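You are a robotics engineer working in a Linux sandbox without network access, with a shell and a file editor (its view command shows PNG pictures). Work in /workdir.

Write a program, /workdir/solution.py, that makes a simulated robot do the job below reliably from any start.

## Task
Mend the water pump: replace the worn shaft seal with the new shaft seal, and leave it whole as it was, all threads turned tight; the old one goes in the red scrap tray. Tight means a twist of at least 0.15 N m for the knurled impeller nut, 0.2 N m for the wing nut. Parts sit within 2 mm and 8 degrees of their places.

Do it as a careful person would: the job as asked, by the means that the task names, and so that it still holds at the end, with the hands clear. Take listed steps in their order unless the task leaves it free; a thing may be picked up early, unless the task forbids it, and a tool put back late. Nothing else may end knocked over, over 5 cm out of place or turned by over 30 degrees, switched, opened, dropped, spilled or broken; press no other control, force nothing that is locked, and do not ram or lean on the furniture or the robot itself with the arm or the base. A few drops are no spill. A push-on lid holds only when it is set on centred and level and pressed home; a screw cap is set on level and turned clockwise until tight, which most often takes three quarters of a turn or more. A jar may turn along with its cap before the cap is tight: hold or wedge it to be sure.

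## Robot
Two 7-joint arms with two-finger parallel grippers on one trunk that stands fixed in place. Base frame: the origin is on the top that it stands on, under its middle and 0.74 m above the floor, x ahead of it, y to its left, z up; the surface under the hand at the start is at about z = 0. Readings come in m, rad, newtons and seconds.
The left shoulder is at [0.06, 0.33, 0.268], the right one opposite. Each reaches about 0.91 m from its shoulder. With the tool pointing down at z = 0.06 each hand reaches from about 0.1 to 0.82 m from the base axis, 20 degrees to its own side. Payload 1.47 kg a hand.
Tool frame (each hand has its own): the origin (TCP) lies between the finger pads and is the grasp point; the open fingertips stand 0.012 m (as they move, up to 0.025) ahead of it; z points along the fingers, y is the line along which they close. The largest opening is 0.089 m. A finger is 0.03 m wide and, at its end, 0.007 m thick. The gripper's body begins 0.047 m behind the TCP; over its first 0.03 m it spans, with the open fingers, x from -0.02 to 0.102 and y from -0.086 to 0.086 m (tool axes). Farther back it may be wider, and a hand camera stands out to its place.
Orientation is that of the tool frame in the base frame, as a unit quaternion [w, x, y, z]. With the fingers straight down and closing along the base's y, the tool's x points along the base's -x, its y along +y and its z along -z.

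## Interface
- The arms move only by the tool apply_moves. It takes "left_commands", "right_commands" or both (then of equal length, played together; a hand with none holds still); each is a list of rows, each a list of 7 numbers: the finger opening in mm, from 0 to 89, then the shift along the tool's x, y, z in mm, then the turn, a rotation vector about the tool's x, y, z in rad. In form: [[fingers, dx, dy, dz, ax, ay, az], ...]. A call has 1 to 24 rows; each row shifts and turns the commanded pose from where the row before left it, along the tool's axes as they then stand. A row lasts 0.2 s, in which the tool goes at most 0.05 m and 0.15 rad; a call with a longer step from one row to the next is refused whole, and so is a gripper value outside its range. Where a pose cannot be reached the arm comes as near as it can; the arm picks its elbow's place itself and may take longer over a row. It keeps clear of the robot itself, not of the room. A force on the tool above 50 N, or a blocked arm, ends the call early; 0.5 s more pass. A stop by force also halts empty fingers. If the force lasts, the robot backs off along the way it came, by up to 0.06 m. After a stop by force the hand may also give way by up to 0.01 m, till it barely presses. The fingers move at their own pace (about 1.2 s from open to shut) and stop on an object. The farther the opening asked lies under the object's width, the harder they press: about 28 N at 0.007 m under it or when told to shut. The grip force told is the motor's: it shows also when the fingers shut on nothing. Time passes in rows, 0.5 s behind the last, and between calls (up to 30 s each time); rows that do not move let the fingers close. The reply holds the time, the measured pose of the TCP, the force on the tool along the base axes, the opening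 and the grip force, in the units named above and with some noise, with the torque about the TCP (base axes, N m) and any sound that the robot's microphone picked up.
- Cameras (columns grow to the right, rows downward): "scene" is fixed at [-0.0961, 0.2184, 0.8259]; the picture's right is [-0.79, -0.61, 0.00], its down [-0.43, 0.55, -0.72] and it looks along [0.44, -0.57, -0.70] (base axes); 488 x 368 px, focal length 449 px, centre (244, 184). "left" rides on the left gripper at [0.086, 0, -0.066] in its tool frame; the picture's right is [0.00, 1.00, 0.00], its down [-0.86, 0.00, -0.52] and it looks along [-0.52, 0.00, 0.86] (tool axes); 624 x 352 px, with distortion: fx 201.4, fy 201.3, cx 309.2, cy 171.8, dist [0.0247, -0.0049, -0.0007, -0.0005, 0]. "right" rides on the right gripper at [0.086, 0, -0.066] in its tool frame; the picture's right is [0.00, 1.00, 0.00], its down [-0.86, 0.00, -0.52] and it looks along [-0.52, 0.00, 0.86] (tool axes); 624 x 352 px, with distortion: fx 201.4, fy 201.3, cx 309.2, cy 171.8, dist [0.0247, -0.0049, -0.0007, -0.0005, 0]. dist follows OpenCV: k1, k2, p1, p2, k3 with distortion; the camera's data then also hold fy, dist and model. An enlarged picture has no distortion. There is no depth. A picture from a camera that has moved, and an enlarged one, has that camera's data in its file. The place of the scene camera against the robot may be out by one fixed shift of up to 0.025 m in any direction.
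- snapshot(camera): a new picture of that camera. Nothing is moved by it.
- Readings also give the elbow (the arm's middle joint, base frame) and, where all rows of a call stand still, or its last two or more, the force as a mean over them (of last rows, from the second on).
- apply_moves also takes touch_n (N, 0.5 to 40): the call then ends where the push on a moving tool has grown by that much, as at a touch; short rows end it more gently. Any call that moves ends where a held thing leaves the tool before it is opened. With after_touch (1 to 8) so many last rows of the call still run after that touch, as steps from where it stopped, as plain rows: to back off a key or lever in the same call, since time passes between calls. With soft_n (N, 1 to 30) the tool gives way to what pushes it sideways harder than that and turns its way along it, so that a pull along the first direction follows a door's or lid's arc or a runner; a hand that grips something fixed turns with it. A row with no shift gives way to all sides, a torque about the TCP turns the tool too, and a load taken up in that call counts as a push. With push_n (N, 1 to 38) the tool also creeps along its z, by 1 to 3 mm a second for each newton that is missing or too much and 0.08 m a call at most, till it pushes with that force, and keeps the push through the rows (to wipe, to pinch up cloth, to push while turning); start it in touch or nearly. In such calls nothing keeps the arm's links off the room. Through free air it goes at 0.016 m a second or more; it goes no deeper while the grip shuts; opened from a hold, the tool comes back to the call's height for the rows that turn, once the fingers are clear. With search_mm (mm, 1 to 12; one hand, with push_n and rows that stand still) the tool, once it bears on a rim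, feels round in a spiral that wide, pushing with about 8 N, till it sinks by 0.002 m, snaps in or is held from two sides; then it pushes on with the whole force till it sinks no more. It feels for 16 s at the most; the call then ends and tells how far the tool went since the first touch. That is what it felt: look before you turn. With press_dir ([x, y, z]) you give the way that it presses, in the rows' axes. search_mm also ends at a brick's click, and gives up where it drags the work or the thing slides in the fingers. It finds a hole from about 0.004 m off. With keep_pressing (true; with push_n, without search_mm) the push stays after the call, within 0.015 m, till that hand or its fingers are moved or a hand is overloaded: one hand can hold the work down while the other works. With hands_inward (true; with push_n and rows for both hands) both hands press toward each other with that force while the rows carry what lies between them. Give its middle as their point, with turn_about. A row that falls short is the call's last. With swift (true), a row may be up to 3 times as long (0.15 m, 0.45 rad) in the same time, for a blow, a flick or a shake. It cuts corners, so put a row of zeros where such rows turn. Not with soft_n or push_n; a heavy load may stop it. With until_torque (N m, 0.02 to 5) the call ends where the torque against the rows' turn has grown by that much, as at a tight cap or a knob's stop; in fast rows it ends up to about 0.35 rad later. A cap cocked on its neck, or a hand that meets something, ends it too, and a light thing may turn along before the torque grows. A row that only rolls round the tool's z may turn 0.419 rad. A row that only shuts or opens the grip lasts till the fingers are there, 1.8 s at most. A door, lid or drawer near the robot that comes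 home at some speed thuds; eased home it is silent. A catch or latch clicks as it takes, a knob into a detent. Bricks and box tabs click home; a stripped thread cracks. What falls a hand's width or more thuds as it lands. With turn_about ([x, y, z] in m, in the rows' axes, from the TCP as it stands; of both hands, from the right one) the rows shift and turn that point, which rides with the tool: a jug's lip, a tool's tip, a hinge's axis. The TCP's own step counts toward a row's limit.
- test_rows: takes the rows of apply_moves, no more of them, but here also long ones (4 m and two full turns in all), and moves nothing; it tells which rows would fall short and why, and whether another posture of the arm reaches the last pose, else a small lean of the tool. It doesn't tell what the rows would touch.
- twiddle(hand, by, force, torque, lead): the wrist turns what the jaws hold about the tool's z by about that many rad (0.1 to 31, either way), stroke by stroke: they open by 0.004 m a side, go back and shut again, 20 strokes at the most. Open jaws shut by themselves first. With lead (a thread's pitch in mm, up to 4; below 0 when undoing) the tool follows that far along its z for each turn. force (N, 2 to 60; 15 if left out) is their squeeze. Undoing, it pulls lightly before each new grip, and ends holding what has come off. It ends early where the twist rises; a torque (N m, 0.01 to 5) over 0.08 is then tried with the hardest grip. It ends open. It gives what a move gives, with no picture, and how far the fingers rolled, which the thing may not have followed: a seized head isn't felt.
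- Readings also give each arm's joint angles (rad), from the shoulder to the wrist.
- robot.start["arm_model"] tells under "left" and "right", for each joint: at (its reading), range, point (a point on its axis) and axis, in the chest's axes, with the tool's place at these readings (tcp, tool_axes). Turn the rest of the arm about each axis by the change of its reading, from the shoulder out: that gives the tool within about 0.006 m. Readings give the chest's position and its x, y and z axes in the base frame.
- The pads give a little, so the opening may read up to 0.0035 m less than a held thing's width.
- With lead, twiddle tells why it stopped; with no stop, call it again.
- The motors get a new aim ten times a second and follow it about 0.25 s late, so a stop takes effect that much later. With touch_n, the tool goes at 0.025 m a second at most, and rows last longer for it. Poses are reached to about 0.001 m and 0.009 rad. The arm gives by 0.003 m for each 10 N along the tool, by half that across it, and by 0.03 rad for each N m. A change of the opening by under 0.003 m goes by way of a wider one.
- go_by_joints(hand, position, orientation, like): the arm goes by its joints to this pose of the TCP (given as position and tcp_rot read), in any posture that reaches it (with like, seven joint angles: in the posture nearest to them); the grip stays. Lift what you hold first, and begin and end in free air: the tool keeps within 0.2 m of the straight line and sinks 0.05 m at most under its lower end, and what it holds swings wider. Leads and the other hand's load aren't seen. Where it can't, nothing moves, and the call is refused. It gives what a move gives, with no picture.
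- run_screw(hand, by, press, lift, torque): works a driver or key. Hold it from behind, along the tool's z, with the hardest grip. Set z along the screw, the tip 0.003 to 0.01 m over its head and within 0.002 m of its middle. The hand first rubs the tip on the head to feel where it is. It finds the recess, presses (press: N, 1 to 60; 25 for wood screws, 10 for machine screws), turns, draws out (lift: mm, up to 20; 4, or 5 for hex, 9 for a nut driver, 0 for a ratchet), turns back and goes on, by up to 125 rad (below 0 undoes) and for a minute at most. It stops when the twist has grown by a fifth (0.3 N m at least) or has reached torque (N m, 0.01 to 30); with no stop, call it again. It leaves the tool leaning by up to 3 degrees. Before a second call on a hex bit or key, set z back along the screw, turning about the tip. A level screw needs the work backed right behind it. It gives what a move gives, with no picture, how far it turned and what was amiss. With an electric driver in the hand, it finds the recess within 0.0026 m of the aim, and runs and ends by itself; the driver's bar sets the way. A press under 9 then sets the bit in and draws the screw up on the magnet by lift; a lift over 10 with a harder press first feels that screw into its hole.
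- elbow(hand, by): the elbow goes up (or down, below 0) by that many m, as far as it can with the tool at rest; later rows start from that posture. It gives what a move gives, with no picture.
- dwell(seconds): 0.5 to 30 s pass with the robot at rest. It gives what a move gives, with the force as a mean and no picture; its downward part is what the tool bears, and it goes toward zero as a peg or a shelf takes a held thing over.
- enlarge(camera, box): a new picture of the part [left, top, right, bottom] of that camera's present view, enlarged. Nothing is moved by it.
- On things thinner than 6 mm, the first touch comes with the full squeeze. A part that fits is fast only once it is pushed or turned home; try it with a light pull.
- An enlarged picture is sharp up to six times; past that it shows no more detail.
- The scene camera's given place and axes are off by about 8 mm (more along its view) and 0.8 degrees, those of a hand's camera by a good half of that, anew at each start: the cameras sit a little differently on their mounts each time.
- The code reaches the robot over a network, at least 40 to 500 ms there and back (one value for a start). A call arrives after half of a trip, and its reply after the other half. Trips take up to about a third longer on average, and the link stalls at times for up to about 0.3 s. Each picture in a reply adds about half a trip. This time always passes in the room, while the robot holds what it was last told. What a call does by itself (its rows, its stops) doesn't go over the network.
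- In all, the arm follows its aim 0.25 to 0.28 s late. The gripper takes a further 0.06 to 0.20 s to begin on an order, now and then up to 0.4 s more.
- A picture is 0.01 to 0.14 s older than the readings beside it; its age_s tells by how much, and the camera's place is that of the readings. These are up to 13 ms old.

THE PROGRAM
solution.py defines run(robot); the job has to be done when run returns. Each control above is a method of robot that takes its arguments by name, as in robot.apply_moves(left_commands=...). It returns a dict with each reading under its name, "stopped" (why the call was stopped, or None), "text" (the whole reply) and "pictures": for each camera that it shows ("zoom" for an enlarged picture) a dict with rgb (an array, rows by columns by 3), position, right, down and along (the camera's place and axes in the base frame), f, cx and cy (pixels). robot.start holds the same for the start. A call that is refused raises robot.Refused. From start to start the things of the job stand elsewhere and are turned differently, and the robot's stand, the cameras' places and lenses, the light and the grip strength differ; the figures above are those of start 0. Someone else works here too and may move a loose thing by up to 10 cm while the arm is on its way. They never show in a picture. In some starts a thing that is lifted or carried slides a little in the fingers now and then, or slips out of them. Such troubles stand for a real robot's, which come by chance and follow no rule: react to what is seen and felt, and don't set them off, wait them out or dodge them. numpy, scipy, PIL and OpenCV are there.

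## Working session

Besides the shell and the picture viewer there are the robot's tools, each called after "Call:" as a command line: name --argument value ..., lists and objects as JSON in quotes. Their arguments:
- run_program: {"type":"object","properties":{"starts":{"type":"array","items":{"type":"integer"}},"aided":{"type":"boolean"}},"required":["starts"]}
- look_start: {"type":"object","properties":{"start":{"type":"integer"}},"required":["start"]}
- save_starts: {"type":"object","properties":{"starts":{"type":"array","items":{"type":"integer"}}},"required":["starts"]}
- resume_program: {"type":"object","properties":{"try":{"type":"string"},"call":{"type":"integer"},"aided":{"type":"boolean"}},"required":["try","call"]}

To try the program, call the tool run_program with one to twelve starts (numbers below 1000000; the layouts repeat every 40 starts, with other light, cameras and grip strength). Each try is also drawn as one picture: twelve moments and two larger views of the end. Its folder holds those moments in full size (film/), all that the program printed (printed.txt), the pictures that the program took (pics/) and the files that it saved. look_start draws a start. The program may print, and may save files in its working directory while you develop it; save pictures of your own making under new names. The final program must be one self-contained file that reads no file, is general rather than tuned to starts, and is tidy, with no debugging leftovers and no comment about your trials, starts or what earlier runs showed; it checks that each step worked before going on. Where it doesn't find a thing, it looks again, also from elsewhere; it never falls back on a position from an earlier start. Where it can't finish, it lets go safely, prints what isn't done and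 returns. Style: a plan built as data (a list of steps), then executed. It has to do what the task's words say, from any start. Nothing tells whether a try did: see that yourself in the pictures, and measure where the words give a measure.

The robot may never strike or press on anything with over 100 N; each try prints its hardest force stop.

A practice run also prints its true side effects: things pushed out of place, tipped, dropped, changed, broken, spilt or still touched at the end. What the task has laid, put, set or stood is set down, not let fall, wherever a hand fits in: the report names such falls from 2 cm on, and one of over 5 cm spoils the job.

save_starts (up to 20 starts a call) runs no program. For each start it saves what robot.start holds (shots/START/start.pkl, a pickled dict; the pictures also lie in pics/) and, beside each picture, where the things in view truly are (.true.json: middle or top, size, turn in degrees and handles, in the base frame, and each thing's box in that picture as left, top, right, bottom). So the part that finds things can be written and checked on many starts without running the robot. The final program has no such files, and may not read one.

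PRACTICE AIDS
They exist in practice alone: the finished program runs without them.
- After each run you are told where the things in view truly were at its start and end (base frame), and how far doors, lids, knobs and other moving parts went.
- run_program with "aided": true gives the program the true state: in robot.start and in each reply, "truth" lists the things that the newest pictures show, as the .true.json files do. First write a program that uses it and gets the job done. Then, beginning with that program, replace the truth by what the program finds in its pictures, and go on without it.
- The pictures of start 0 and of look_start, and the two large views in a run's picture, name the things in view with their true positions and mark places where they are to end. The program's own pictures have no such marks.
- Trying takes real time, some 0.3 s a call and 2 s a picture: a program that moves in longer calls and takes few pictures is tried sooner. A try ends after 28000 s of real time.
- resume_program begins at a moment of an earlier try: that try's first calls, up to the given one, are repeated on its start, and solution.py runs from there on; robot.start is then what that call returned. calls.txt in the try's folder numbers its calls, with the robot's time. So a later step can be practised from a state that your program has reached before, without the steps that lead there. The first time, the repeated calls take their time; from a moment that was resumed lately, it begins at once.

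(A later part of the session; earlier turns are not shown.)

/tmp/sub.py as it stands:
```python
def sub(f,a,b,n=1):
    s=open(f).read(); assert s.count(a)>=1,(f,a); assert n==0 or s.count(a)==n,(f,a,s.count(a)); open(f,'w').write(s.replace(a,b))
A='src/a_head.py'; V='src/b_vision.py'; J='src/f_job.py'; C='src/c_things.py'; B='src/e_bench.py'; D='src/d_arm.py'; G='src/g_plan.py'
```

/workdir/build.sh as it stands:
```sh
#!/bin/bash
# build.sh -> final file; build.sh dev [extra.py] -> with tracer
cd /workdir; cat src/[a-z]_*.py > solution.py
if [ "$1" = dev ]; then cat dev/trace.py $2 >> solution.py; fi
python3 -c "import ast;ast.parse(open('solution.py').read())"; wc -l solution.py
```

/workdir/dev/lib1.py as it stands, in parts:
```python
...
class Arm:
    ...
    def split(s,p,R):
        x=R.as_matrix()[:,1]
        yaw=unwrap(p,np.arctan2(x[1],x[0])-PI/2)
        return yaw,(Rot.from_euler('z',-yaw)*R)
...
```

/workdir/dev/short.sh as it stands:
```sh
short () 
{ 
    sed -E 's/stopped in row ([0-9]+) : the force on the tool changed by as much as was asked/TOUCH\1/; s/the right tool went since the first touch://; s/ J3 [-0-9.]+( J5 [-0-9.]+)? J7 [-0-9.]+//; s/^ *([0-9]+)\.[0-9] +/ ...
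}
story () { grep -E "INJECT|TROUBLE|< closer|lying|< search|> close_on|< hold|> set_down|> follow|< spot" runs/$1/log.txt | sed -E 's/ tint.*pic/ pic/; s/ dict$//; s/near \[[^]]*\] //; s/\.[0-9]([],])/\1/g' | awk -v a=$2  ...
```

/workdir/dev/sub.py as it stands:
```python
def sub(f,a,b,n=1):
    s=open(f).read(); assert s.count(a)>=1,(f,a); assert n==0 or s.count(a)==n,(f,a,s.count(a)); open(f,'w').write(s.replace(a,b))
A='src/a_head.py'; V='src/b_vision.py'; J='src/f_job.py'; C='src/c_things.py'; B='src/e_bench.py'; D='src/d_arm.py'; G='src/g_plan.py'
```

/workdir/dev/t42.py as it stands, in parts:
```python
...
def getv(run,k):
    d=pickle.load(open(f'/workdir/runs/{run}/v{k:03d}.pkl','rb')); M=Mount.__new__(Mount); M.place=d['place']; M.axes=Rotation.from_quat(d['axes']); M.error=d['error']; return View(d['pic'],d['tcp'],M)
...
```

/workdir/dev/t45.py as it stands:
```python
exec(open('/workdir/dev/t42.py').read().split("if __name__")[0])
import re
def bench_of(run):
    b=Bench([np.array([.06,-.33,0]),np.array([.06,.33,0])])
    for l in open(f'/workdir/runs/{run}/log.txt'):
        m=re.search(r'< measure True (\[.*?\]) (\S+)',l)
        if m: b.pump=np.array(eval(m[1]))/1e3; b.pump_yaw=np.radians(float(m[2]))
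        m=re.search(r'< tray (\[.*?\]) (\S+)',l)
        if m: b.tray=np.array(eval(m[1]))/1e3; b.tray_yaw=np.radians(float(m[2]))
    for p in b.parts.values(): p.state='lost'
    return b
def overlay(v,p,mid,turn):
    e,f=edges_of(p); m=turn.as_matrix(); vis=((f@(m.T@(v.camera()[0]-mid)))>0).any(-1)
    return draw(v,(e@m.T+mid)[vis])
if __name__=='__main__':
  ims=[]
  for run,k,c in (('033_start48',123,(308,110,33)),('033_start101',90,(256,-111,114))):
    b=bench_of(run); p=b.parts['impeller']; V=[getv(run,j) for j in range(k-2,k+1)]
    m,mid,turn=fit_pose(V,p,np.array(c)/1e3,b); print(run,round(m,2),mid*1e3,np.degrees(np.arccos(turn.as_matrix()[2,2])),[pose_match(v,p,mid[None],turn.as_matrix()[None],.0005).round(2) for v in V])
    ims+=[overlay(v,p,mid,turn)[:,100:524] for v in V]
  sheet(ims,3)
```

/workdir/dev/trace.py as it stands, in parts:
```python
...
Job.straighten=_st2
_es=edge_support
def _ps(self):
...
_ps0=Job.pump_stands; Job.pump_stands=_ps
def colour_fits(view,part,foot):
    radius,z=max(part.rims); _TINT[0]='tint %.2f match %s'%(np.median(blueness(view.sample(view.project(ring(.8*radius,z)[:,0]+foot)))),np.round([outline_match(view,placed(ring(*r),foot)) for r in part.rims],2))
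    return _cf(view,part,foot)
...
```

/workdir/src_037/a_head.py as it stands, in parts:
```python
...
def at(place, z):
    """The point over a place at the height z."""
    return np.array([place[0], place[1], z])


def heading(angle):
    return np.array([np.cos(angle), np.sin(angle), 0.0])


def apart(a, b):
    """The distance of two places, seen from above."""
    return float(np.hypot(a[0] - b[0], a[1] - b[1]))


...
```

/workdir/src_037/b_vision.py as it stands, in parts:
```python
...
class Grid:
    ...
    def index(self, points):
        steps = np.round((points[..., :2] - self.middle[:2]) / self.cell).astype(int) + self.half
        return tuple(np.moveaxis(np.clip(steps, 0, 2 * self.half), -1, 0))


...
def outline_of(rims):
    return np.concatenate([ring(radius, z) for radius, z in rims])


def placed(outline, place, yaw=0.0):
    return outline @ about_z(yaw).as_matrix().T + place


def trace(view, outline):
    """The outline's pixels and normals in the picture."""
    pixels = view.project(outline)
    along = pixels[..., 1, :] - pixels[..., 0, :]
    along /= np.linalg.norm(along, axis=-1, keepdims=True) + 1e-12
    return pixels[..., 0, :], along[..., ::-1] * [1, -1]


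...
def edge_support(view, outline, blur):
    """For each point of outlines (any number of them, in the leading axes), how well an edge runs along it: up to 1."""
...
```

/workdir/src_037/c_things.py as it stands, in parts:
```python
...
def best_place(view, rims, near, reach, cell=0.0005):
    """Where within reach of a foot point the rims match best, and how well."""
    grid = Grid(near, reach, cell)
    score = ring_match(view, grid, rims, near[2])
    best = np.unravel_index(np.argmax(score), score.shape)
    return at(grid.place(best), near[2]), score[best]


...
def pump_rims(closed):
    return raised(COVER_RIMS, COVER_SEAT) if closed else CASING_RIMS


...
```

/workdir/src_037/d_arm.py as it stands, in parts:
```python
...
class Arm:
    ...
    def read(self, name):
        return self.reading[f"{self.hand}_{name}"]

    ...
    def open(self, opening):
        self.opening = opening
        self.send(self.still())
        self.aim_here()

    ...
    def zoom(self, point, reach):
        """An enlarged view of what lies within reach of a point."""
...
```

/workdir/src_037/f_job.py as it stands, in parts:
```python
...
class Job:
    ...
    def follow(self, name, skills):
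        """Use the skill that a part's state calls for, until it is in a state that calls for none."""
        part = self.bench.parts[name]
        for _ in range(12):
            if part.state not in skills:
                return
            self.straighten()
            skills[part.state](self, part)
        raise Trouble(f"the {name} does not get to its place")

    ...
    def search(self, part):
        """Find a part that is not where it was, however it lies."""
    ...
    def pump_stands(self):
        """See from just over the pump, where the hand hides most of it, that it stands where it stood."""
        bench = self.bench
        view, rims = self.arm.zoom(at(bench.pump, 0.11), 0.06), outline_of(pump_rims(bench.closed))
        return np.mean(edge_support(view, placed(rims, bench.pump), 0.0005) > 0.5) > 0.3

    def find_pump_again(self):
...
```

```bash
cd /workdir && . dev/short.sh; grep -B14 "TROUBLE the new seal does not" runs/037_start74/log.txt | short 170 | cut -c1-170; echo; story 037_start41 400 1100 120 | grep -vE "spot.*False|lying|> follow|< hold" | head -32
```

```text
537 STANDS new seal 0.65 [0.57 0.39 0.3  0.23 0.14] pic 29
537 < pump_stands True
537 as_seen new seal [-0.7, 0.0, 26.3] -274.8 -> [-0.7, 0.0, 23.2] turn -274.8 tilt 0.0 m 0.00 TRUE [-0.3, 0.3, 23.5] tilt 1 turn 57.2 pic 30
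537 < bring_over True
539 #282 apply 1  p [204.2, -69.5, 153.2] y95 l0.2 F [0.8, 0.5, -0.7] T 0.03 w24.8 g28 
541 #283 apply 3 touch=3 p [204.2, -68.2, 141.4] y95 l0.2 F [0.3, -0.3, -0.4] T 0.02 w24.8 g28 
542 #284 apply 1  p [202.8, -69.3, 141.6] y95 l0.2 F [-0.4, 0.5, -0.1] T 0.04 w24.8 g28 
545 #285 apply 12 touch=3 p [203.1, -69.1, 101.4] y95 l0.2 F [0.1, 0.0, 0.6] T -0.03 w24.8 g28 TOUCH12
546 #286 apply 3 touch=8 p [202.9, -69.1, 101.5] y95 l0.3 F [-0.1, -0.8, 0.5] T 0.02 w24.8 g28 TOUCH3
552 #287 apply 8 push_=10 searc=4 p [203.3, -69.6, 101.5] y95 l0.4 F [-1.1, 0.4, 0.6] T 0.02 w24.8 g28  [0.0003, -0.0006, 0.0001] | stopped in row 8 : it sank and bears a
553 #288 apply 3 touch=8 p [203.3, -69.6, 101.5] y95 l0.4 F [-0.3, 0.0, 0.8] T 0.0 w24.8 g28 TOUCH3
570 #289 apply 8 push_=10 searc=4 p [202.9, -71.1, 101.6] y94 l1.9 F [8.5, 9.7, 4.3] T 0.02 w24.8 g28  [-0.0005, -0.0014, 0.0005]
572 #290 apply 3 touch=8 p [203.1, -70.9, 101.6] y94 l1.8 F [0.7, 0.0, 1.2] T 0.03 w24.8 g28 TOUCH3
577 #291 apply 8 push_=10 searc=4 p [203.4, -70.9, 101.6] y94 l2.0 F [-1.8, 0.7, 0.6] T 0.0 w24.8 g28  [0.0004, -0.0001, 0.0002] | stopped in row 8 : it sank and bears ag
577 !! TROUBLE the new seal does not go on

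425 > set_down S([144, 131, 28] y80 t0) table
425 INJECT knurled nut off [-2, 40, 166]
430 !! TROUBLE the knurled nut has left the fingers
479 < closer 0.84 [195, -22, 107] tilt 179 TRUE [196, -22, 108] foot 102 yaw -33.0 tilt 0 pic 31
479 < search fallen [195, -22, 101] axis [0, 0, 1000] rise 0.000
485 > close_on knurled nut S([195, -22, 129] y66 t0)
495 > set_down S([144, 131, 28] y108 t0) table
507 < spot knurled nut True [144, 132, 0] yaw 167.8 TRUE [144, 133, 6] foot 0 yaw 7.0 tilt 0  pic 32
513 < spot impeller True [202, -70, 88] yaw 0.0 TRUE [203, -70, 96] foot 88 yaw -90.0 tilt 0  pic 33
513 > close_on impeller S([203, -70, 121] y0 t0)
523 > set_down S([339, -328, 33] y0 t0) table
536 < spot impeller True [340, -328, 0] yaw -0.0 TRUE [340, -328, 8] foot 0 yaw -85.0 tilt 0  pic 34
542 < spot worn seal True [203, -70, 76] yaw 0.0 TRUE [203, -70, 82] foot 76 yaw -90.0 tilt 0  pic 35
542 > close_on worn seal S([203, -70, 103] y0 t0)
556 > set_down S([254, -204, 30] y-92 t0) tray
569 < spot worn seal True [253, -204, 4] yaw -92.1 TRUE [254, -205, 10] foot 4 yaw 178.0 tilt 0  pic 37
581 < spot new seal True [303, -21, 0] yaw 0.0 TRUE [303, -21, 6] foot 0 yaw -75.0 tilt 0  pic 38
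581 > close_on new seal S([302, -13, 30] y95 t18)
591 > set_down S([198, 118, 30] y101 t18) table
603 < spot new seal True [200, 110, 0] yaw 6.0 TRUE [200, 111, 6] foot 0 yaw -70.0 tilt 0  pic 39
607 < spot new seal True [200, 110, 0] yaw 6.0 TRUE [200, 111, 6] foot 0 yaw -70.0 tilt 0  pic 40
607 > close_on new seal S([200, 110, 27] y101 t0)
638 < spot new seal True [203, -70, 76] yaw 0.1 TRUE [203, -70, 82] foot 76 yaw -79.0 tilt 0  pic 43
646 < spot impeller True [340, -328, 0] yaw -0.0 TRUE [340, -328, 8] foot 0 yaw -85.0 tilt 0  pic 44
646 > close_on impeller S([340, -328, 33] y0 t0)
682 < spot impeller True [203, -70, 88] yaw 0.3 TRUE [203, -70, 96] foot 88 yaw -84.0 tilt 0  pic 47
690 < spot knurled nut True [144, 132, 0] yaw 167.8 TRUE [144, 133, 6] foot 0 yaw 7.0 tilt 0  pic 48
690 > close_on knurled nut S([144, 132, 28] y108 t0)
701 INJECT knurled nut on [-7, 73, 157]
708 !! TROUBLE the knurled nut has left the fingers
716 < spot knurled nut True [131, 88, 0] yaw 236.8  pic 53
716 < search table [131, 88, 0] axis [0, 0, 1000] rise 0.000
```

```bash
cd /workdir && cat > dev/t48.py <<'EOF'
exec(open('/workdir/dev/t45.py').read().split("\nif __name__")[0])
import collections; D=collections.defaultdict(list); rng=np.random.default_rng(0)
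for f in sorted(glob.glob('/workdir/runs/037*/log.txt')):
    run=f.split('/')[-2]; b=bench_of(run)
    for l in open(f):
        m=re.search(r'STANDS (.*) (\d\.\d\d) \[.*pic (\d+)',l)
        if m:
            v=getv(run,int(m[3])); R=pump_rims('wing' in m[1]); a,s=best_place(v,R,b.pump,.015); fa=[]
            for k in range(6):
                o=b.pump+rng.uniform(.01,.1)*heading(rng.uniform(0,7)); fa.append(apart(best_place(v,R,o,.015)[0],o)<.002)
            D[m[1]].append((apart(a,b.pump)*1e3,s,np.mean(fa)))
for k,v in D.items(): v=np.array(v); print(k,np.sort(v[:,0])[-4:],v[:,1].min().round(2),v[:,2].mean().round(3))
EOF
OMP_NUM_THREADS=1 python3 dev/t48.py; . dev/short.sh; story 037_start41 716 1150 120 | grep -vE "spot.*False|lying|> follow|< hold" | sed 's/knurled nut //' | head -24
```

```text
new seal [0.71 1.   1.   1.  ] 0.56 0.0
impeller [1.12 1.12 1.12 1.12] 0.36 0.015
knurled nut [0.5  0.5  0.71 0.71] 0.52 0.0
cover [0.71 0.71 0.71 1.  ] 0.2 0.0
first wing nut [0.5  0.71 1.   1.12] 0.26 0.033
second wing nut [0.5 0.5 1.  1. ] 0.74 0.0
716 < spot True [131, 88, 0] yaw 236.8  pic 53
716 < search table [131, 88, 0] axis [0, 0, 1000] rise 0.000
723 < spot True [133, 88, 0] yaw 236.8   pic 54
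735 > close_on S([131, 88, 31] y-0 t20)
745 > set_down S([137, 143, 28] y155 t-44) table
767 < spot True [100, 154, 0] yaw 391.3 TRUE [101, 154, 6] foot 0 yaw 179.0 tilt 180 pic 58
767 < search table [100, 154, 0] axis [-812, 385, -437] rise 0.000
772 < spot True [100, 154, 0] yaw 391.3 TRUE [101, 154, 6] foot 0 yaw 179.0 tilt 180  pic 59
780 > close_on S([97, 154, 30] y180 t32)
789 > set_down S([136, 144, 28] y155 t-44) table
849 < closer 0.51 [126, 167, 11] tilt 92  pic 70
849 < search fallen [131, 165, 10] axis [-934, 355, -31] rise 0.000
869 > close_on S([122, 169, 30] y159 t12)
879 > set_down S([127, 145, 28] y140 t-44) table
891 < spot True [123, 152, 0] yaw 410.0 TRUE [123, 153, 6] foot 0 yaw 52.0 tilt 0  pic 71
898 < spot True [123, 152, 0] yaw 410.0 TRUE [123, 153, 6] foot 0 yaw 52.0 tilt 0  pic 72
898 > close_on S([123, 152, 28] y83 t0)
909 !! TROUBLE the does not get to its place
912 > set_down S([120, 151, 28] y112 t0) table
922 < spot True [120, 153, 0] yaw 439.1 TRUE [120, 154, 6] foot 0 yaw 81.0 tilt 0  pic 74
925 < spot True [120, 154, 0] yaw 439.1 TRUE [120, 154, 6] foot 0 yaw 81.0 tilt 0  pic 75
925 > close_on S([120, 154, 28] y112 t0)
1042 < spot True [203, -70, 104] yaw 354.5 TRUE [203, -70, 110] foot 104 yaw 151.0 tilt 0  pic 79
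1048 < spot cover True [256, 204, 0] yaw 70.4 TRUE [256, 204, 20] foot 0 yaw -20.0 tilt 0  pic 80
```

```bash
cd /workdir && cat > /tmp/e7.py <<'EOF'
exec(open('dev/sub.py').read())
sub(J,'''        view, rims = self.arm.zoom(at(bench.pump, 0.11), 0.06), outline_of(pump_rims(bench.closed))
        return np.mean(edge_support(view, placed(rims, bench.pump), 0.0005) > 0.5) > 0.3
''','''        axis, _ = best_place(self.arm.zoom(at(bench.pump, 0.11), 0.06), pump_rims(bench.closed), bench.pump, 0.015)
        return apart(axis, bench.pump) < 0.002
''')
sub(J,"where the hand hides most of it","where the hand hides much of it")
sub(J,"for _ in range(12):","for _ in range(16):")
s=open('dev/trace.py').read(); a=s.index('_es=edge_support'); b=s.index('def colour_fits'); open('dev/trace.py','w').write(s[:a]+s[b:])
EOF
python3 /tmp/e7.py; ./build.sh; python3 dev/lint.py; awk 'length>125{print FILENAME": "FNR}' src/*.py; rm -rf src_038; cp -r src src_038
```

```text
1816 solution.py
unknown attrs set()
src/f_job.py: 71
```

Call:
run_program --starts '[483,525,569,612,654,696,738,781,823,865]'

```text
start 483: the program ran to its end; ended at 1286 s after 568 calls; force stops 0; side effects: none; picture: runs/038_start483/film.png
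truly, at the start (base frame, m): new shaft seal middle [0.263, -0.172, 0.006], turned -42.0 degrees; pump cover middle [0.203, -0.07, 0.116], turned -90.0 degrees; wing nut middle [0.203, -0.008, 0.12], turned -90.0 degrees; wing nut middle [0.203, -0.132, 0.12], turned -90.0 degrees; red scrap tray top [0.278, -0.27, 0.004], turned -90.0 degrees; leaflet middle [0.506, -0.011, 0.133], turned -110.0 degrees; creased slot liner middle [0.287, -0.492, 0.039], turned -90.0 degrees; creased slot liner middle [0.287, -0.548, 0.039], turned -90.0 degrees; creased slot liner middle [0.241, -0.492, 0.039], turned -90.0 degrees; creased slot liner middle [0.241, -0.548, 0.039], turned -90.0 degrees; leaflet middle [0.562, -0.705, 0.133], turned -90.0 degrees; water pump body middle [0.208, -0.07, 0.06], turned -90.0 degrees; creased slot liner middle [0.195, -0.492, 0.039], turned -90.0 degrees; creased slot liner middle [0.195, -0.548, 0.039], turned -90.0 degrees
truly, at the end (base frame, m): pump cover middle [0.203, -0.07, 0.116], turned -90.0 degrees; wing nut middle [0.296, 0.044, 0.01], turned -149.0 degrees; wing nut middle [0.288, 0.07, 0.007], turned 12.0 degrees; water pump body middle [0.208, -0.07, 0.06], turned -90.0 degrees; leaflet middle [0.506, -0.011, 0.133], turned -110.0 degrees; three-eared end shield middle [0.297, 0.385, 0.014], turned -90.0 degrees; seal card middle [0.163, -0.24, 0.002], turned -90.0 degrees; scrap tray middle [0.278, -0.27, 0.016], turned -90.0 degrees; ventilator frame middle [0.243, 0.57, 0.033], turned -90.0 degrees; leaflet middle [0.576, 0.57, 0.133], turned -90.0 degrees
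Trouble: the first wing nut has left the fingers.
Trouble: stopped in row 1 (right hand): the held thing left the tool; the commanded pose is now the measured one.
Trouble: stopped in row 9 (right hand): the held thing left the tool; the commanded pose is now the measured one.
Trouble: the fingers did not get the second wing nut.
Trouble: the fingers did not get the second wing nut.
Trouble: the second wing nut is not to be seen.
Trouble: the fingers did not get the second wing nut.
Trouble: stopped in row 2 (right hand): the held thing left the tool; the commanded pose is now the measured one.
Not done: take off the second wing nut; take off the cover; take off the knurled nut; take off the impeller; put the worn seal in the red tray; fit the new seal; fit the impeller; screw the knurled nut on tight; fit the cover; screw the first wing nut on tight; screw the second wing nut on tight; take the hand clear.

start 525: the program ran to its end; ended at 918 s after 505 calls; force stops 0; side effects: none; picture: runs/038_start525/film.png
truly, at the start (base frame, m): new shaft seal middle [0.138, 0.021, 0.006], turned -100.0 degrees; pump cover middle [0.203, -0.07, 0.116], turned -90.0 degrees; knurled impeller nut middle [0.203, -0.07, 0.11], turned -90.0 degrees; wing nut middle [0.203, -0.008, 0.12], turned -90.0 degrees; wing nut middle [0.203, -0.132, 0.12], turned -90.0 degrees; red scrap tray top [0.265, -0.224, 0.004], turned -39.0 degrees; leaflet middle [0.522, -0.124, 0.133], turned -87.0 degrees; creased slot liner middle [0.287, -0.492, 0.039], turned -90.0 degrees; water pump body middle [0.208, -0.07, 0.06], turned -90.0 degrees; creased slot liner middle [0.287, -0.548, 0.039], turned -90.0 degrees; creased slot liner middle [0.241, -0.492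, 0.039], turned -90.0 degrees; creased slot liner middle [0.241, -0.548, 0.039], turned -90.0 degrees
truly, at the end (base frame, m): brass impeller middle [0.203, -0.07, 0.096], turned -90.0 degrees; pump cover middle [0.203, -0.07, 0.116], turned -90.0 degrees; knurled impeller nut middle [0.203, -0.07, 0.11], turned 108.0 degrees; wing nut middle [0.203, -0.008, 0.12], turned -87.0 degrees; wing nut middle [0.203, -0.132, 0.12], turned -96.0 degrees; worn shaft seal middle [0.265, -0.223, 0.01], turned -39.0 degrees; red scrap tray top [0.265, -0.224, 0.004], turned -39.0 degrees; water pump body middle [0.207, -0.07, 0.06], turned -90.0 degrees; scrap tray middle [0.265, -0.224, 0.016], turned -39.0 degrees; seal card middle [0.163, -0.24, 0.002], turned -90.0 degrees; leaflet middle [0.522, -0.124, 0.133], turned -87.0 degrees; three-eared end shield middle [0.297, 0.385, 0.014], turned -90.0 degrees; ventilator frame middle [0.243, 0.57, 0.033], turned -90.0 degrees; leaflet middle [0.577, 0.57, 0.133], turned -90.0 degrees; creased slot liner middle [0.195, -0.492, 0.039], turned -90.0 degrees; creased slot liner middle [0.241, -0.492, 0.039], turned -90.0 degrees
The new seal is in, the pump is closed and tight, and the worn seal lies in the red tray.

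start 569: the program ran to its end; ended at 996 s after 505 calls; force stops 0; side effects: none; picture: runs/038_start569/film.png
truly, at the start (base frame, m): new shaft seal middle [0.189, -0.308, 0.006], turned -97.0 degrees; pump cover middle [0.203, -0.07, 0.116], turned -90.0 degrees; knurled impeller nut middle [0.203, -0.07, 0.11], turned -90.0 degrees; wing nut middle [0.203, -0.008, 0.12], turned -90.0 degrees; wing nut middle [0.203, -0.132, 0.12], turned -90.0 degrees; red scrap tray top [0.278, -0.27, 0.004], turned -90.0 degrees; leaflet middle [0.471, 0.007, 0.133], turned -92.0 degrees; creased slot liner middle [0.287, -0.492, 0.039], turned -90.0 degrees; scrap tray middle [0.278, -0.27, 0.016], turned -90.0 degrees; creased slot liner middle [0.241, -0.492, 0.039], turned -90.0 degrees; creased slot liner middle [0.195, -0.492, 0.039], turned -90.0 degrees; water pump body middle [0.208, -0.07, 0.06], turned -90.0 degrees; creased slot liner middle [0.287, -0.548, 0.039], turned -90.0 degrees; creased slot liner middle [0.241, -0.548, 0.039], turned -90.0 degrees; creased slot liner middle [0.149, -0.492, 0.039], turned -90.0 degrees; seal card middle [0.163, -0.24, 0.002], turned -90.0 degrees
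truly, at the end (base frame, m): brass impeller middle [0.203, -0.069, 0.096], turned -90.0 degrees; pump cover middle [0.203, -0.069, 0.116], turned -90.0 degrees; knurled impeller nut middle [0.203, -0.07, 0.11], turned 107.0 degrees; wing nut middle [0.203, -0.008, 0.12], turned -88.0 degrees; wing nut middle [0.203, -0.132, 0.12], turned -95.0 degrees; worn shaft seal middle [0.279, -0.267, 0.01], turned -90.0 degrees; red scrap tray top [0.278, -0.27, 0.004], turned -90.0 degrees; water pump body middle [0.207, -0.07, 0.06], turned -90.0 degrees; seal card middle [0.163, -0.24, 0.002], turned -90.0 degrees; scrap tray middle [0.278, -0.27, 0.016], turned -90.0 degrees; leaflet middle [0.471, 0.007, 0.133], turned -92.0 degrees; three-eared end shield middle [0.297, 0.385, 0.014], turned -90.0 degrees; leaflet middle [0.576, 0.57, 0.133], turned -90.0 degrees; small wound stator middle [0.183, 0.415, 0.019], turned -90.0 degrees; ventilator frame middle [0.243, 0.57, 0.033], turned -90.0 degrees; creased slot liner middle [0.195, -0.492, 0.039], turned -90.0 degrees
The new seal is in, the pump is closed and tight, and the worn seal lies in the red tray.

start 612: the program ran to its end; ended at 993 s after 513 calls; force stops 0; side effects: none; picture: runs/038_start612/film.png
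truly, at the start (base frame, m): new shaft seal middle [0.164, -0.19, 0.006], turned -80.0 degrees; brass impeller middle [0.253, -0.12, 0.096], turned -90.0 degrees; pump cover middle [0.253, -0.12, 0.116], turned -90.0 degrees; knurled impeller nut middle [0.253, -0.12, 0.11], turned -90.0 degrees; wing nut middle [0.253, -0.058, 0.12], turned -90.0 degrees; wing nut middle [0.253, -0.182, 0.12], turned -90.0 degrees; red scrap tray top [0.328, -0.32, 0.004], turned -90.0 degrees; leaflet middle [0.582, -0.043, 0.133], turned -96.0 degrees; water pump body middle [0.258, -0.12, 0.06], turned -90.0 degrees; creased slot liner middle [0.337, -0.542, 0.039], turned -90.0 degrees; creased slot liner middle [0.291, -0.542, 0.039], turned -90.0 degrees; creased slot liner middle [0.337, -0.598, 0.039], turned -90.0 degrees; creased slot liner middle [0.291, -0.598, 0.039], turned -90.0 degrees; scrap tray middle [0.328, -0.32, 0.016], turned -90.0 degrees; creased slot liner middle [0.245, -0.542, 0.039], turned -90.0 degrees
truly, at the end (base frame, m): brass impeller middle [0.253, -0.12, 0.096], turned -90.0 degrees; pump cover middle [0.253, -0.12, 0.116], turned -90.0 degrees; knurled impeller nut middle [0.253, -0.12, 0.11], turned 100.0 degrees; wing nut middle [0.253, -0.058, 0.12], turned -98.0 degrees; wing nut middle [0.253, -0.182, 0.12], turned 52.0 degrees; worn shaft seal middle [0.33, -0.316, 0.01], turned -90.0 degrees; red scrap tray top [0.328, -0.32, 0.004], turned -90.0 degrees; water pump body middle [0.257, -0.12, 0.06], turned -90.0 degrees; seal card middle [0.213, -0.29, 0.002], turned -90.0 degrees; scrap tray middle [0.328, -0.32, 0.016], turned -90.0 degrees; ventilator frame middle [0.293, 0.52, 0.033], turned -90.0 degrees; small wound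 stator middle [0.233, 0.365, 0.019], turned -90.0 degrees; three-eared end shield middle [0.347, 0.335, 0.014], turned -90.0 degrees; creased slot liner middle [0.245, -0.542, 0.039], turned -90.0 degrees; creased slot liner middle [0.291, -0.542, 0.039], turned -90.0 degrees; creased slot liner middle [0.199, -0.542, 0.039], turned -90.0 degrees
The new seal is in, the pump is closed and tight, and the worn seal lies in the red tray.

start 654: the program ran to its end; ended at 1008 s after 553 calls; force stops 0; side effects: none; picture: runs/038_start654/film.png
truly, at the start (base frame, m): new shaft seal middle [0.194, -0.181, 0.006], turned 33.0 degrees; brass impeller middle [0.203, -0.07, 0.096], turned -90.0 degrees; pump cover middle [0.203, -0.07, 0.116], turned -90.0 degrees; knurled impeller nut middle [0.203, -0.07, 0.11], turned -90.0 degrees; wing nut middle [0.203, -0.008, 0.12], turned -90.0 degrees; wing nut middle [0.203, -0.132, 0.12], turned -90.0 degrees; red scrap tray top [0.278, -0.27, 0.004], turned -90.0 degrees; creased slot liner middle [0.287, -0.548, 0.039], turned -90.0 degrees; creased slot liner middle [0.287, -0.492, 0.039], turned -90.0 degrees; leaflet middle [0.528, -0.026, 0.133], turned -82.0 degrees; water pump body middle [0.208, -0.07, 0.06], turned -90.0 degrees; creased slot liner middle [0.241, -0.548, 0.039], turned -90.0 degrees; creased slot liner middle [0.241, -0.492, 0.039], turned -90.0 degrees; creased slot liner middle [0.195, -0.548, 0.039], turned -90.0 degrees; creased slot liner middle [0.195, -0.492, 0.039], turned -90.0 degrees; leaflet middle [0.562, -0.705, 0.133], turned -90.0 degrees
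truly, at the end (base frame, m): new shaft seal middle [0.203, -0.07, 0.082], turned -148.0 degrees; brass impeller middle [0.203, -0.069, 0.096], turned -90.0 degrees; pump cover middle [0.203, -0.07, 0.116], turned -90.0 degrees; knurled impeller nut middle [0.203, -0.07, 0.11], turned 108.0 degrees; wing nut middle [0.203, -0.008, 0.12], turned -86.0 degrees; wing nut middle [0.203, -0.132, 0.12], turned -96.0 degrees; worn shaft seal middle [0.28, -0.271, 0.01], turned -90.0 degrees; red scrap tray top [0.278, -0.27, 0.004], turned -90.0 degrees; water pump body middle [0.208, -0.07, 0.06], turned -90.0 degrees; seal card middle [0.163, -0.237, 0.002], turned -89.0 degrees; scrap tray middle [0.278, -0.27, 0.016], turned -90.0 degrees; three-eared end shield middle [0.297, 0.385, 0.014], turned -90.0 degrees; leaflet middle [0.528, -0.026, 0.133], turned -82.0 degrees; small wound stator middle [0.183, 0.415, 0.019], turned -90.0 degrees; leaflet middle [0.576, 0.57, 0.133], turned -90.0 degrees; ventilator frame middle [0.243, 0.57, 0.033], turned -90.0 degrees
Trouble: a pose is out of reach.
Trouble: a pose is out of reach.
The new seal is in, the pump is closed and tight, and the worn seal lies in the red tray.

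start 696: the program ran to its end; ended at 1128 s after 496 calls; force stops 0; side effects: none; picture: runs/038_start696/film.png
truly, at the start (base frame, m): new shaft seal middle [0.274, 0.047, 0.006], turned 148.0 degrees; pump cover middle [0.203, -0.07, 0.116], turned -90.0 degrees; wing nut middle [0.203, -0.008, 0.12], turned -90.0 degrees; wing nut middle [0.203, -0.132, 0.12], turned -90.0 degrees; red scrap tray top [0.278, -0.27, 0.004], turned -90.0 degrees; scrap tray middle [0.278, -0.27, 0.016], turned -90.0 degrees; leaflet middle [0.494, -0.078, 0.133], turned -75.0 degrees; creased slot liner middle [0.287, -0.492, 0.039], turned -90.0 degrees; creased slot liner middle [0.241, -0.492, 0.039], turned -90.0 degrees; seal card middle [0.163, -0.24, 0.002], turned -90.0 degrees; water pump body middle [0.208, -0.07, 0.06], turned -90.0 degrees; creased slot liner middle [0.195, -0.492, 0.039], turned -90.0 degrees; creased slot liner middle [0.287, -0.548, 0.039], turned -90.0 degrees; creased slot liner middle [0.241, -0.548, 0.039], turned -90.0 degrees; liner rack middle [0.218, -0.52, 0.015], turned -90.0 degrees
truly, at the end (base frame, m): new shaft seal middle [0.203, -0.07, 0.082], turned 147.0 degrees; brass impeller middle [0.203, -0.07, 0.096], turned -90.0 degrees; pump cover middle [0.203, -0.07, 0.116], turned -89.0 degrees; knurled impeller nut middle [0.203, -0.07, 0.11], turned 105.0 degrees; wing nut middle [0.203, -0.008, 0.12], turned -86.0 degrees; wing nut middle [0.203, -0.132, 0.12], turned -96.0 degrees; worn shaft seal middle [0.28, -0.269, 0.01], turned -90.0 degrees; red scrap tray top [0.278, -0.27, 0.004], turned -90.0 degrees; water pump body middle [0.207, -0.07, 0.06], turned -90.0 degrees; seal card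 middle [0.163, -0.24, 0.002], turned -90.0 degrees; scrap tray middle [0.278, -0.27, 0.016], turned -90.0 degrees; leaflet middle [0.494, -0.078, 0.133], turned -75.0 degrees; three-eared end shield middle [0.297, 0.385, 0.014], turned -90.0 degrees; small wound stator middle [0.183, 0.415, 0.019], turned -90.0 degrees; ventilator frame middle [0.243, 0.57, 0.033], turned -90.0 degrees; leaflet middle [0.576, 0.57, 0.133], turned -90.0 degrees
The new seal is in, the pump is closed and tight, and the worn seal lies in the red tray.

start 738: the program ran to its end; ended at 1124 s after 514 calls; force stops 0; side effects: none; picture: runs/038_start738/film.png
truly, at the start (base frame, m): new shaft seal middle [0.231, -0.361, 0.006], turned 3.0 degrees; brass impeller middle [0.253, -0.12, 0.096], turned -90.0 degrees; pump cover middle [0.253, -0.12, 0.116], turned -90.0 degrees; knurled impeller nut middle [0.253, -0.12, 0.11], turned -90.0 degrees; wing nut middle [0.253, -0.058, 0.12], turned -90.0 degrees; wing nut middle [0.253, -0.182, 0.12], turned -90.0 degrees; red scrap tray top [0.328, -0.32, 0.004], turned -90.0 degrees; leaflet middle [0.514, -0.097, 0.133], turned -82.0 degrees; water pump body middle [0.258, -0.12, 0.06], turned -90.0 degrees; creased slot liner middle [0.337, -0.542, 0.039], turned -90.0 degrees; creased slot liner middle [0.291, -0.542, 0.039], turned -90.0 degrees; creased slot liner middle [0.245, -0.542, 0.039], turned -90.0 degrees; scrap tray middle [0.328, -0.32, 0.016], turned -90.0 degrees; creased slot liner middle [0.337, -0.598, 0.039], turned -90.0 degrees; creased slot liner middle [0.291, -0.598, 0.039], turned -90.0 degrees; creased slot liner middle [0.199, -0.542, 0.039], turned -90.0 degrees
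truly, at the end (base frame, m): new shaft seal middle [0.253, -0.12, 0.082], turned 4.0 degrees; brass impeller middle [0.253, -0.12, 0.096], turned -90.0 degrees; pump cover middle [0.253, -0.12, 0.116], turned -90.0 degrees; knurled impeller nut middle [0.253, -0.12, 0.11], turned 87.0 degrees; wing nut middle [0.253, -0.058, 0.12], turned -98.0 degrees; wing nut middle [0.253, -0.182, 0.12], turned 66.0 degrees; worn shaft seal middle [0.33, -0.32, 0.01], turned -90.0 degrees; red scrap tray top [0.328, -0.32, 0.004], turned -90.0 degrees; water pump body middle [0.257, -0.12, 0.06], turned -90.0 degrees; seal card middle [0.213, -0.29, 0.002], turned -90.0 degrees; scrap tray middle [0.328, -0.32, 0.016], turned -90.0 degrees; leaflet middle [0.514, -0.097, 0.133], turned -82.0 degrees; ventilator frame middle [0.293, 0.52, 0.033], turned -90.0 degrees; small wound stator middle [0.233, 0.365, 0.019], turned -90.0 degrees; three-eared end shield middle [0.347, 0.335, 0.014], turned -90.0 degrees; creased slot liner middle [0.245, -0.542, 0.039], turned -90.0 degrees
The new seal is in, the pump is closed and tight, and the worn seal lies in the red tray.

start 781: the program ran to its end; ended at 1084 s after 514 calls; force stops 0; side effects: none; picture: runs/038_start781/film.png
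truly, at the start (base frame, m): new shaft seal middle [0.288, -0.2, 0.006], turned -22.0 degrees; pump cover middle [0.253, -0.12, 0.116], turned -90.0 degrees; knurled impeller nut middle [0.253, -0.12, 0.11], turned -90.0 degrees; wing nut middle [0.253, -0.058, 0.12], turned -90.0 degrees; wing nut middle [0.253, -0.182, 0.12], turned -90.0 degrees; red scrap tray top [0.308, -0.285, 0.004], turned 13.0 degrees; leaflet middle [0.555, 0.018, 0.133], turned -86.0 degrees; water pump body middle [0.258, -0.12, 0.06], turned -90.0 degrees; creased slot liner middle [0.199, -0.598, 0.039], turned -90.0 degrees; creased slot liner middle [0.245, -0.598, 0.039], turned -90.0 degrees; creased slot liner middle [0.291, -0.598, 0.039], turned -90.0 degrees; creased slot liner middle [0.199, -0.542, 0.039], turned -90.0 degrees; creased slot liner middle [0.245, -0.542, 0.039], turned -90.0 degrees; creased slot liner middle [0.337, -0.598, 0.039], turned -90.0 degrees; creased slot liner middle [0.291, -0.542, 0.039], turned -90.0 degrees; scrap tray middle [0.308, -0.285, 0.016], turned 13.0 degrees
truly, at the end (base frame, m): new shaft seal middle [0.253, -0.12, 0.082], turned 157.0 degrees; brass impeller middle [0.253, -0.12, 0.096], turned -91.0 degrees; pump cover middle [0.253, -0.12, 0.116], turned -90.0 degrees; knurled impeller nut middle [0.253, -0.12, 0.11], turned 100.0 degrees; wing nut middle [0.253, -0.058, 0.12], turned -100.0 degrees; wing nut middle [0.253, -0.182, 0.12], turned 49.0 degrees; worn shaft seal middle [0.31, -0.286, 0.01], turned -167.0 degrees; red scrap tray top [0.308, -0.285, 0.004], turned 13.0 degrees; water pump body middle [0.257, -0.12, 0.06], turned -90.0 degrees; scrap tray middle [0.308, -0.285, 0.016], turned 13.0 degrees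; seal card middle [0.213, -0.29, 0.002], turned -90.0 degrees; ventilator frame middle [0.293, 0.52, 0.033], turned -90.0 degrees; small wound stator middle [0.233, 0.365, 0.019], turned -90.0 degrees; three-eared end shield middle [0.347, 0.335, 0.014], turned -90.0 degrees; creased slot liner middle [0.245, -0.542, 0.039], turned -90.0 degrees; creased slot liner middle [0.291, -0.542, 0.039], turned -90.0 degrees
The new seal is in, the pump is closed and tight, and the worn seal lies in the red tray.

start 823: the program ran to its end; ended at 960 s after 520 calls; force stops 0; side effects: none; picture: runs/038_start823/film.png
truly, at the start (base frame, m): new shaft seal middle [0.214, -0.362, 0.006], turned 12.0 degrees; brass impeller middle [0.253, -0.12, 0.096], turned -90.0 degrees; pump cover middle [0.253, -0.12, 0.116], turned -90.0 degrees; knurled impeller nut middle [0.253, -0.12, 0.11], turned -90.0 degrees; wing nut middle [0.253, -0.058, 0.12], turned -90.0 degrees; wing nut middle [0.253, -0.182, 0.12], turned -90.0 degrees; red scrap tray top [0.32, -0.296, 0.004], turned 38.0 degrees; leaflet middle [0.568, -0.097, 0.133], turned -77.0 degrees; scrap tray middle [0.32, -0.296, 0.016], turned 38.0 degrees; creased slot liner middle [0.337, -0.542, 0.039], turned -90.0 degrees; creased slot liner middle [0.291, -0.542, 0.039], turned -90.0 degrees; creased slot liner middle [0.245, -0.542, 0.039], turned -90.0 degrees; water pump body middle [0.258, -0.12, 0.06], turned -90.0 degrees; seal card middle [0.213, -0.29, 0.002], turned -90.0 degrees; creased slot liner middle [0.199, -0.542, 0.039], turned -90.0 degrees; creased slot liner middle [0.337, -0.598, 0.039], turned -90.0 degrees
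truly, at the end (base frame, m): new shaft seal middle [0.253, -0.12, 0.082], turned 13.0 degrees; brass impeller middle [0.253, -0.12, 0.096], turned -89.0 degrees; pump cover middle [0.253, -0.12, 0.116], turned -89.0 degrees; knurled impeller nut middle [0.253, -0.12, 0.11], turned 96.0 degrees; wing nut middle [0.253, -0.058, 0.12], turned -96.0 degrees; wing nut middle [0.253, -0.182, 0.12], turned 68.0 degrees; worn shaft seal middle [0.321, -0.296, 0.01], turned -142.0 degrees; red scrap tray top [0.32, -0.296, 0.004], turned 38.0 degrees; water pump body middle [0.257, -0.12, 0.06], turned -90.0 degrees; scrap tray middle [0.32, -0.296, 0.016], turned 38.0 degrees; seal card middle [0.213, -0.29, 0.002], turned -90.0 degrees; leaflet middle [0.568, -0.097, 0.133], turned -77.0 degrees; ventilator frame middle [0.293, 0.52, 0.033], turned -90.0 degrees; small wound stator middle [0.233, 0.365, 0.019], turned -90.0 degrees; three-eared end shield middle [0.347, 0.335, 0.014], turned -90.0 degrees; creased slot liner middle [0.245, -0.542, 0.039], turned -90.0 degrees
Trouble: the impeller has left the fingers.
Trouble: stopped in row 1 (right hand): the held thing left the tool; the commanded pose is now the measured one.
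The new seal is in, the pump is closed and tight, and the worn seal lies in the red tray.

start 865: the program ran to its end; ended at 1023 s after 519 calls; force stops 0; side effects: none; picture: runs/038_start865/film.png
truly, at the start (base frame, m): new shaft seal middle [0.343, -0.161, 0.006], turned 101.0 degrees; brass impeller middle [0.253, -0.12, 0.096], turned -90.0 degrees; pump cover middle [0.253, -0.12, 0.116], turned -90.0 degrees; knurled impeller nut middle [0.253, -0.12, 0.11], turned -90.0 degrees; wing nut middle [0.253, -0.058, 0.12], turned -90.0 degrees; wing nut middle [0.253, -0.182, 0.12], turned -90.0 degrees; red scrap tray top [0.3, -0.333, 0.004], turned -175.0 degrees; creased slot liner middle [0.337, -0.542, 0.039], turned -90.0 degrees; creased slot liner middle [0.291, -0.542, 0.039], turned -90.0 degrees; creased slot liner middle [0.337, -0.598, 0.039], turned -90.0 degrees; creased slot liner middle [0.291, -0.598, 0.039], turned -90.0 degrees; creased slot liner middle [0.245, -0.542, 0.039], turned -90.0 degrees; water pump body middle [0.258, -0.12, 0.06], turned -90.0 degrees; creased slot liner middle [0.245, -0.598, 0.039], turned -90.0 degrees; creased slot liner middle [0.199, -0.542, 0.039], turned -90.0 degrees; leaflet middle [0.543, -0.046, 0.133], turned -80.0 degrees
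truly, at the end (base frame, m): new shaft seal middle [0.253, -0.12, 0.082], turned 102.0 degrees; brass impeller middle [0.253, -0.12, 0.096], turned -93.0 degrees; pump cover middle [0.253, -0.12, 0.116], turned -90.0 degrees; knurled impeller nut middle [0.253, -0.12, 0.11], turned 95.0 degrees; wing nut middle [0.253, -0.058, 0.12], turned 82.0 degrees; wing nut middle [0.253, -0.182, 0.12], turned 53.0 degrees; worn shaft seal middle [0.301, -0.329, 0.01], turned -174.0 degrees; red scrap tray top [0.3, -0.333, 0.004], turned -175.0 degrees; water pump body middle [0.257, -0.12, 0.06], turned -90.0 degrees; seal card middle [0.209, -0.29, 0.002], turned -90.0 degrees; scrap tray middle [0.3, -0.333, 0.016], turned -175.0 degrees; leaflet middle [0.543, -0.046, 0.133], turned -80.0 degrees; ventilator frame middle [0.293, 0.52, 0.033], turned -90.0 degrees; small wound stator middle [0.233, 0.365, 0.019], turned -90.0 degrees; three-eared end shield middle [0.347, 0.335, 0.014], turned -90.0 degrees; creased slot liner middle [0.245, -0.542, 0.039], turned -90.0 degrees
The new seal is in, the pump is closed and tight, and the worn seal lies in the red tray.
```

```bash
cd /workdir; ./build.sh dev
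```

```text
1927 solution.py
```

Call:
run_program --starts '[483,654]' --aided true

```text
start 483: the program ran to its end; ended at 783 s after 401 calls; force stops 0; side effects: none; picture: runs/039_start483/film.png
truly, at the start (base frame, m): new shaft seal middle [0.263, -0.172, 0.006], turned -42.0 degrees; pump cover middle [0.203, -0.07, 0.116], turned -90.0 degrees; wing nut middle [0.203, -0.008, 0.12], turned -90.0 degrees; wing nut middle [0.203, -0.132, 0.12], turned -90.0 degrees; red scrap tray top [0.278, -0.27, 0.004], turned -90.0 degrees; leaflet middle [0.506, -0.011, 0.133], turned -110.0 degrees; creased slot liner middle [0.287, -0.492, 0.039], turned -90.0 degrees; creased slot liner middle [0.287, -0.548, 0.039], turned -90.0 degrees; creased slot liner middle [0.241, -0.492, 0.039], turned -90.0 degrees; creased slot liner middle [0.241, -0.548, 0.039], turned -90.0 degrees; leaflet middle [0.562, -0.705, 0.133], turned -90.0 degrees; water pump body middle [0.208, -0.07, 0.06], turned -90.0 degrees; creased slot liner middle [0.195, -0.492, 0.039], turned -90.0 degrees; creased slot liner middle [0.195, -0.548, 0.039], turned -90.0 degrees
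truly, at the end (base frame, m): brass impeller middle [0.203, -0.07, 0.096], turned -90.0 degrees; pump cover middle [0.158, 0.144, 0.02], turned -12.0 degrees; knurled impeller nut middle [0.471, 0.209, 0.011], turned 32.0 degrees; wing nut middle [0.3, 0.044, 0.01], turned -162.0 degrees; wing nut middle [0.267, 0.086, 0.006], turned -164.0 degrees; red scrap tray top [0.278, -0.27, 0.004], turned -90.0 degrees; water pump body middle [0.208, -0.07, 0.06], turned -90.0 degrees; seal card middle [0.163, -0.24, 0.002], turned -90.0 degrees; three-eared end shield middle [0.297, 0.385, 0.014], turned -90.0 degrees; small wound stator middle [0.183, 0.415, 0.019], turned -90.0 degrees; ventilator frame middle [0.243, 0.57, 0.033], turned -90.0 degrees; leaflet middle [0.576, 0.57, 0.133], turned -90.0 degrees
Trouble: stopped in row 13 (right hand): the held thing left the tool; the commanded pose is now the measured one.
Trouble: stopped in row 9 (right hand): the held thing left the tool; the commanded pose is now the measured one.
Trouble: a pose is out of reach.
Trouble: a pose is out of reach.
Trouble: a pose is out of reach.
Trouble: a pose is out of reach.
Trouble: a pose is out of reach.
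Trouble: a pose is out of reach.
Trouble: a pose is out of reach.
Trouble: a pose is out of reach.
Trouble: a pose is out of reach.
Trouble: a pose is out of reach.
Not done: take off the knurled nut; take off the impeller; put the worn seal in the red tray; fit the new seal; fit the impeller; screw the knurled nut on tight; fit the cover; screw the first wing nut on tight; screw the second wing nut on tight; take the hand clear.

start 654: the program ran to its end; ended at 995 s after 553 calls; force stops 0; side effects: none; picture: runs/039_start654/film.png
truly, at the start (base frame, m): new shaft seal middle [0.194, -0.181, 0.006], turned 33.0 degrees; brass impeller middle [0.203, -0.07, 0.096], turned -90.0 degrees; pump cover middle [0.203, -0.07, 0.116], turned -90.0 degrees; knurled impeller nut middle [0.203, -0.07, 0.11], turned -90.0 degrees; wing nut middle [0.203, -0.008, 0.12], turned -90.0 degrees; wing nut middle [0.203, -0.132, 0.12], turned -90.0 degrees; red scrap tray top [0.278, -0.27, 0.004], turned -90.0 degrees; creased slot liner middle [0.287, -0.548, 0.039], turned -90.0 degrees; creased slot liner middle [0.287, -0.492, 0.039], turned -90.0 degrees; leaflet middle [0.528, -0.026, 0.133], turned -82.0 degrees; water pump body middle [0.208, -0.07, 0.06], turned -90.0 degrees; creased slot liner middle [0.241, -0.548, 0.039], turned -90.0 degrees; creased slot liner middle [0.241, -0.492, 0.039], turned -90.0 degrees; creased slot liner middle [0.195, -0.548, 0.039], turned -90.0 degrees; creased slot liner middle [0.195, -0.492, 0.039], turned -90.0 degrees; leaflet middle [0.562, -0.705, 0.133], turned -90.0 degrees
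truly, at the end (base frame, m): new shaft seal middle [0.203, -0.07, 0.082], turned 32.0 degrees; brass impeller middle [0.203, -0.07, 0.096], turned -90.0 degrees; pump cover middle [0.203, -0.07, 0.116], turned -90.0 degrees; knurled impeller nut middle [0.203, -0.07, 0.11], turned 105.0 degrees; wing nut middle [0.203, -0.008, 0.12], turned -86.0 degrees; wing nut middle [0.203, -0.132, 0.12], turned -95.0 degrees; worn shaft seal middle [0.279, -0.271, 0.01], turned -90.0 degrees; red scrap tray top [0.278, -0.27, 0.004], turned -90.0 degrees; water pump body middle [0.207, -0.07, 0.06], turned -90.0 degrees; seal card middle [0.163, -0.237, 0.002], turned -89.0 degrees; scrap tray middle [0.278, -0.27, 0.016], turned -90.0 degrees; three-eared end shield middle [0.297, 0.385, 0.014], turned -90.0 degrees; leaflet middle [0.528, -0.026, 0.133], turned -82.0 degrees; small wound stator middle [0.183, 0.415, 0.019], turned -90.0 degrees; leaflet middle [0.576, 0.57, 0.133], turned -90.0 degrees; ventilator frame middle [0.243, 0.57, 0.033], turned -90.0 degrees
Trouble: a pose is out of reach.
Trouble: a pose is out of reach.
The new seal is in, the pump is closed and tight, and the worn seal lies in the red tray.
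```

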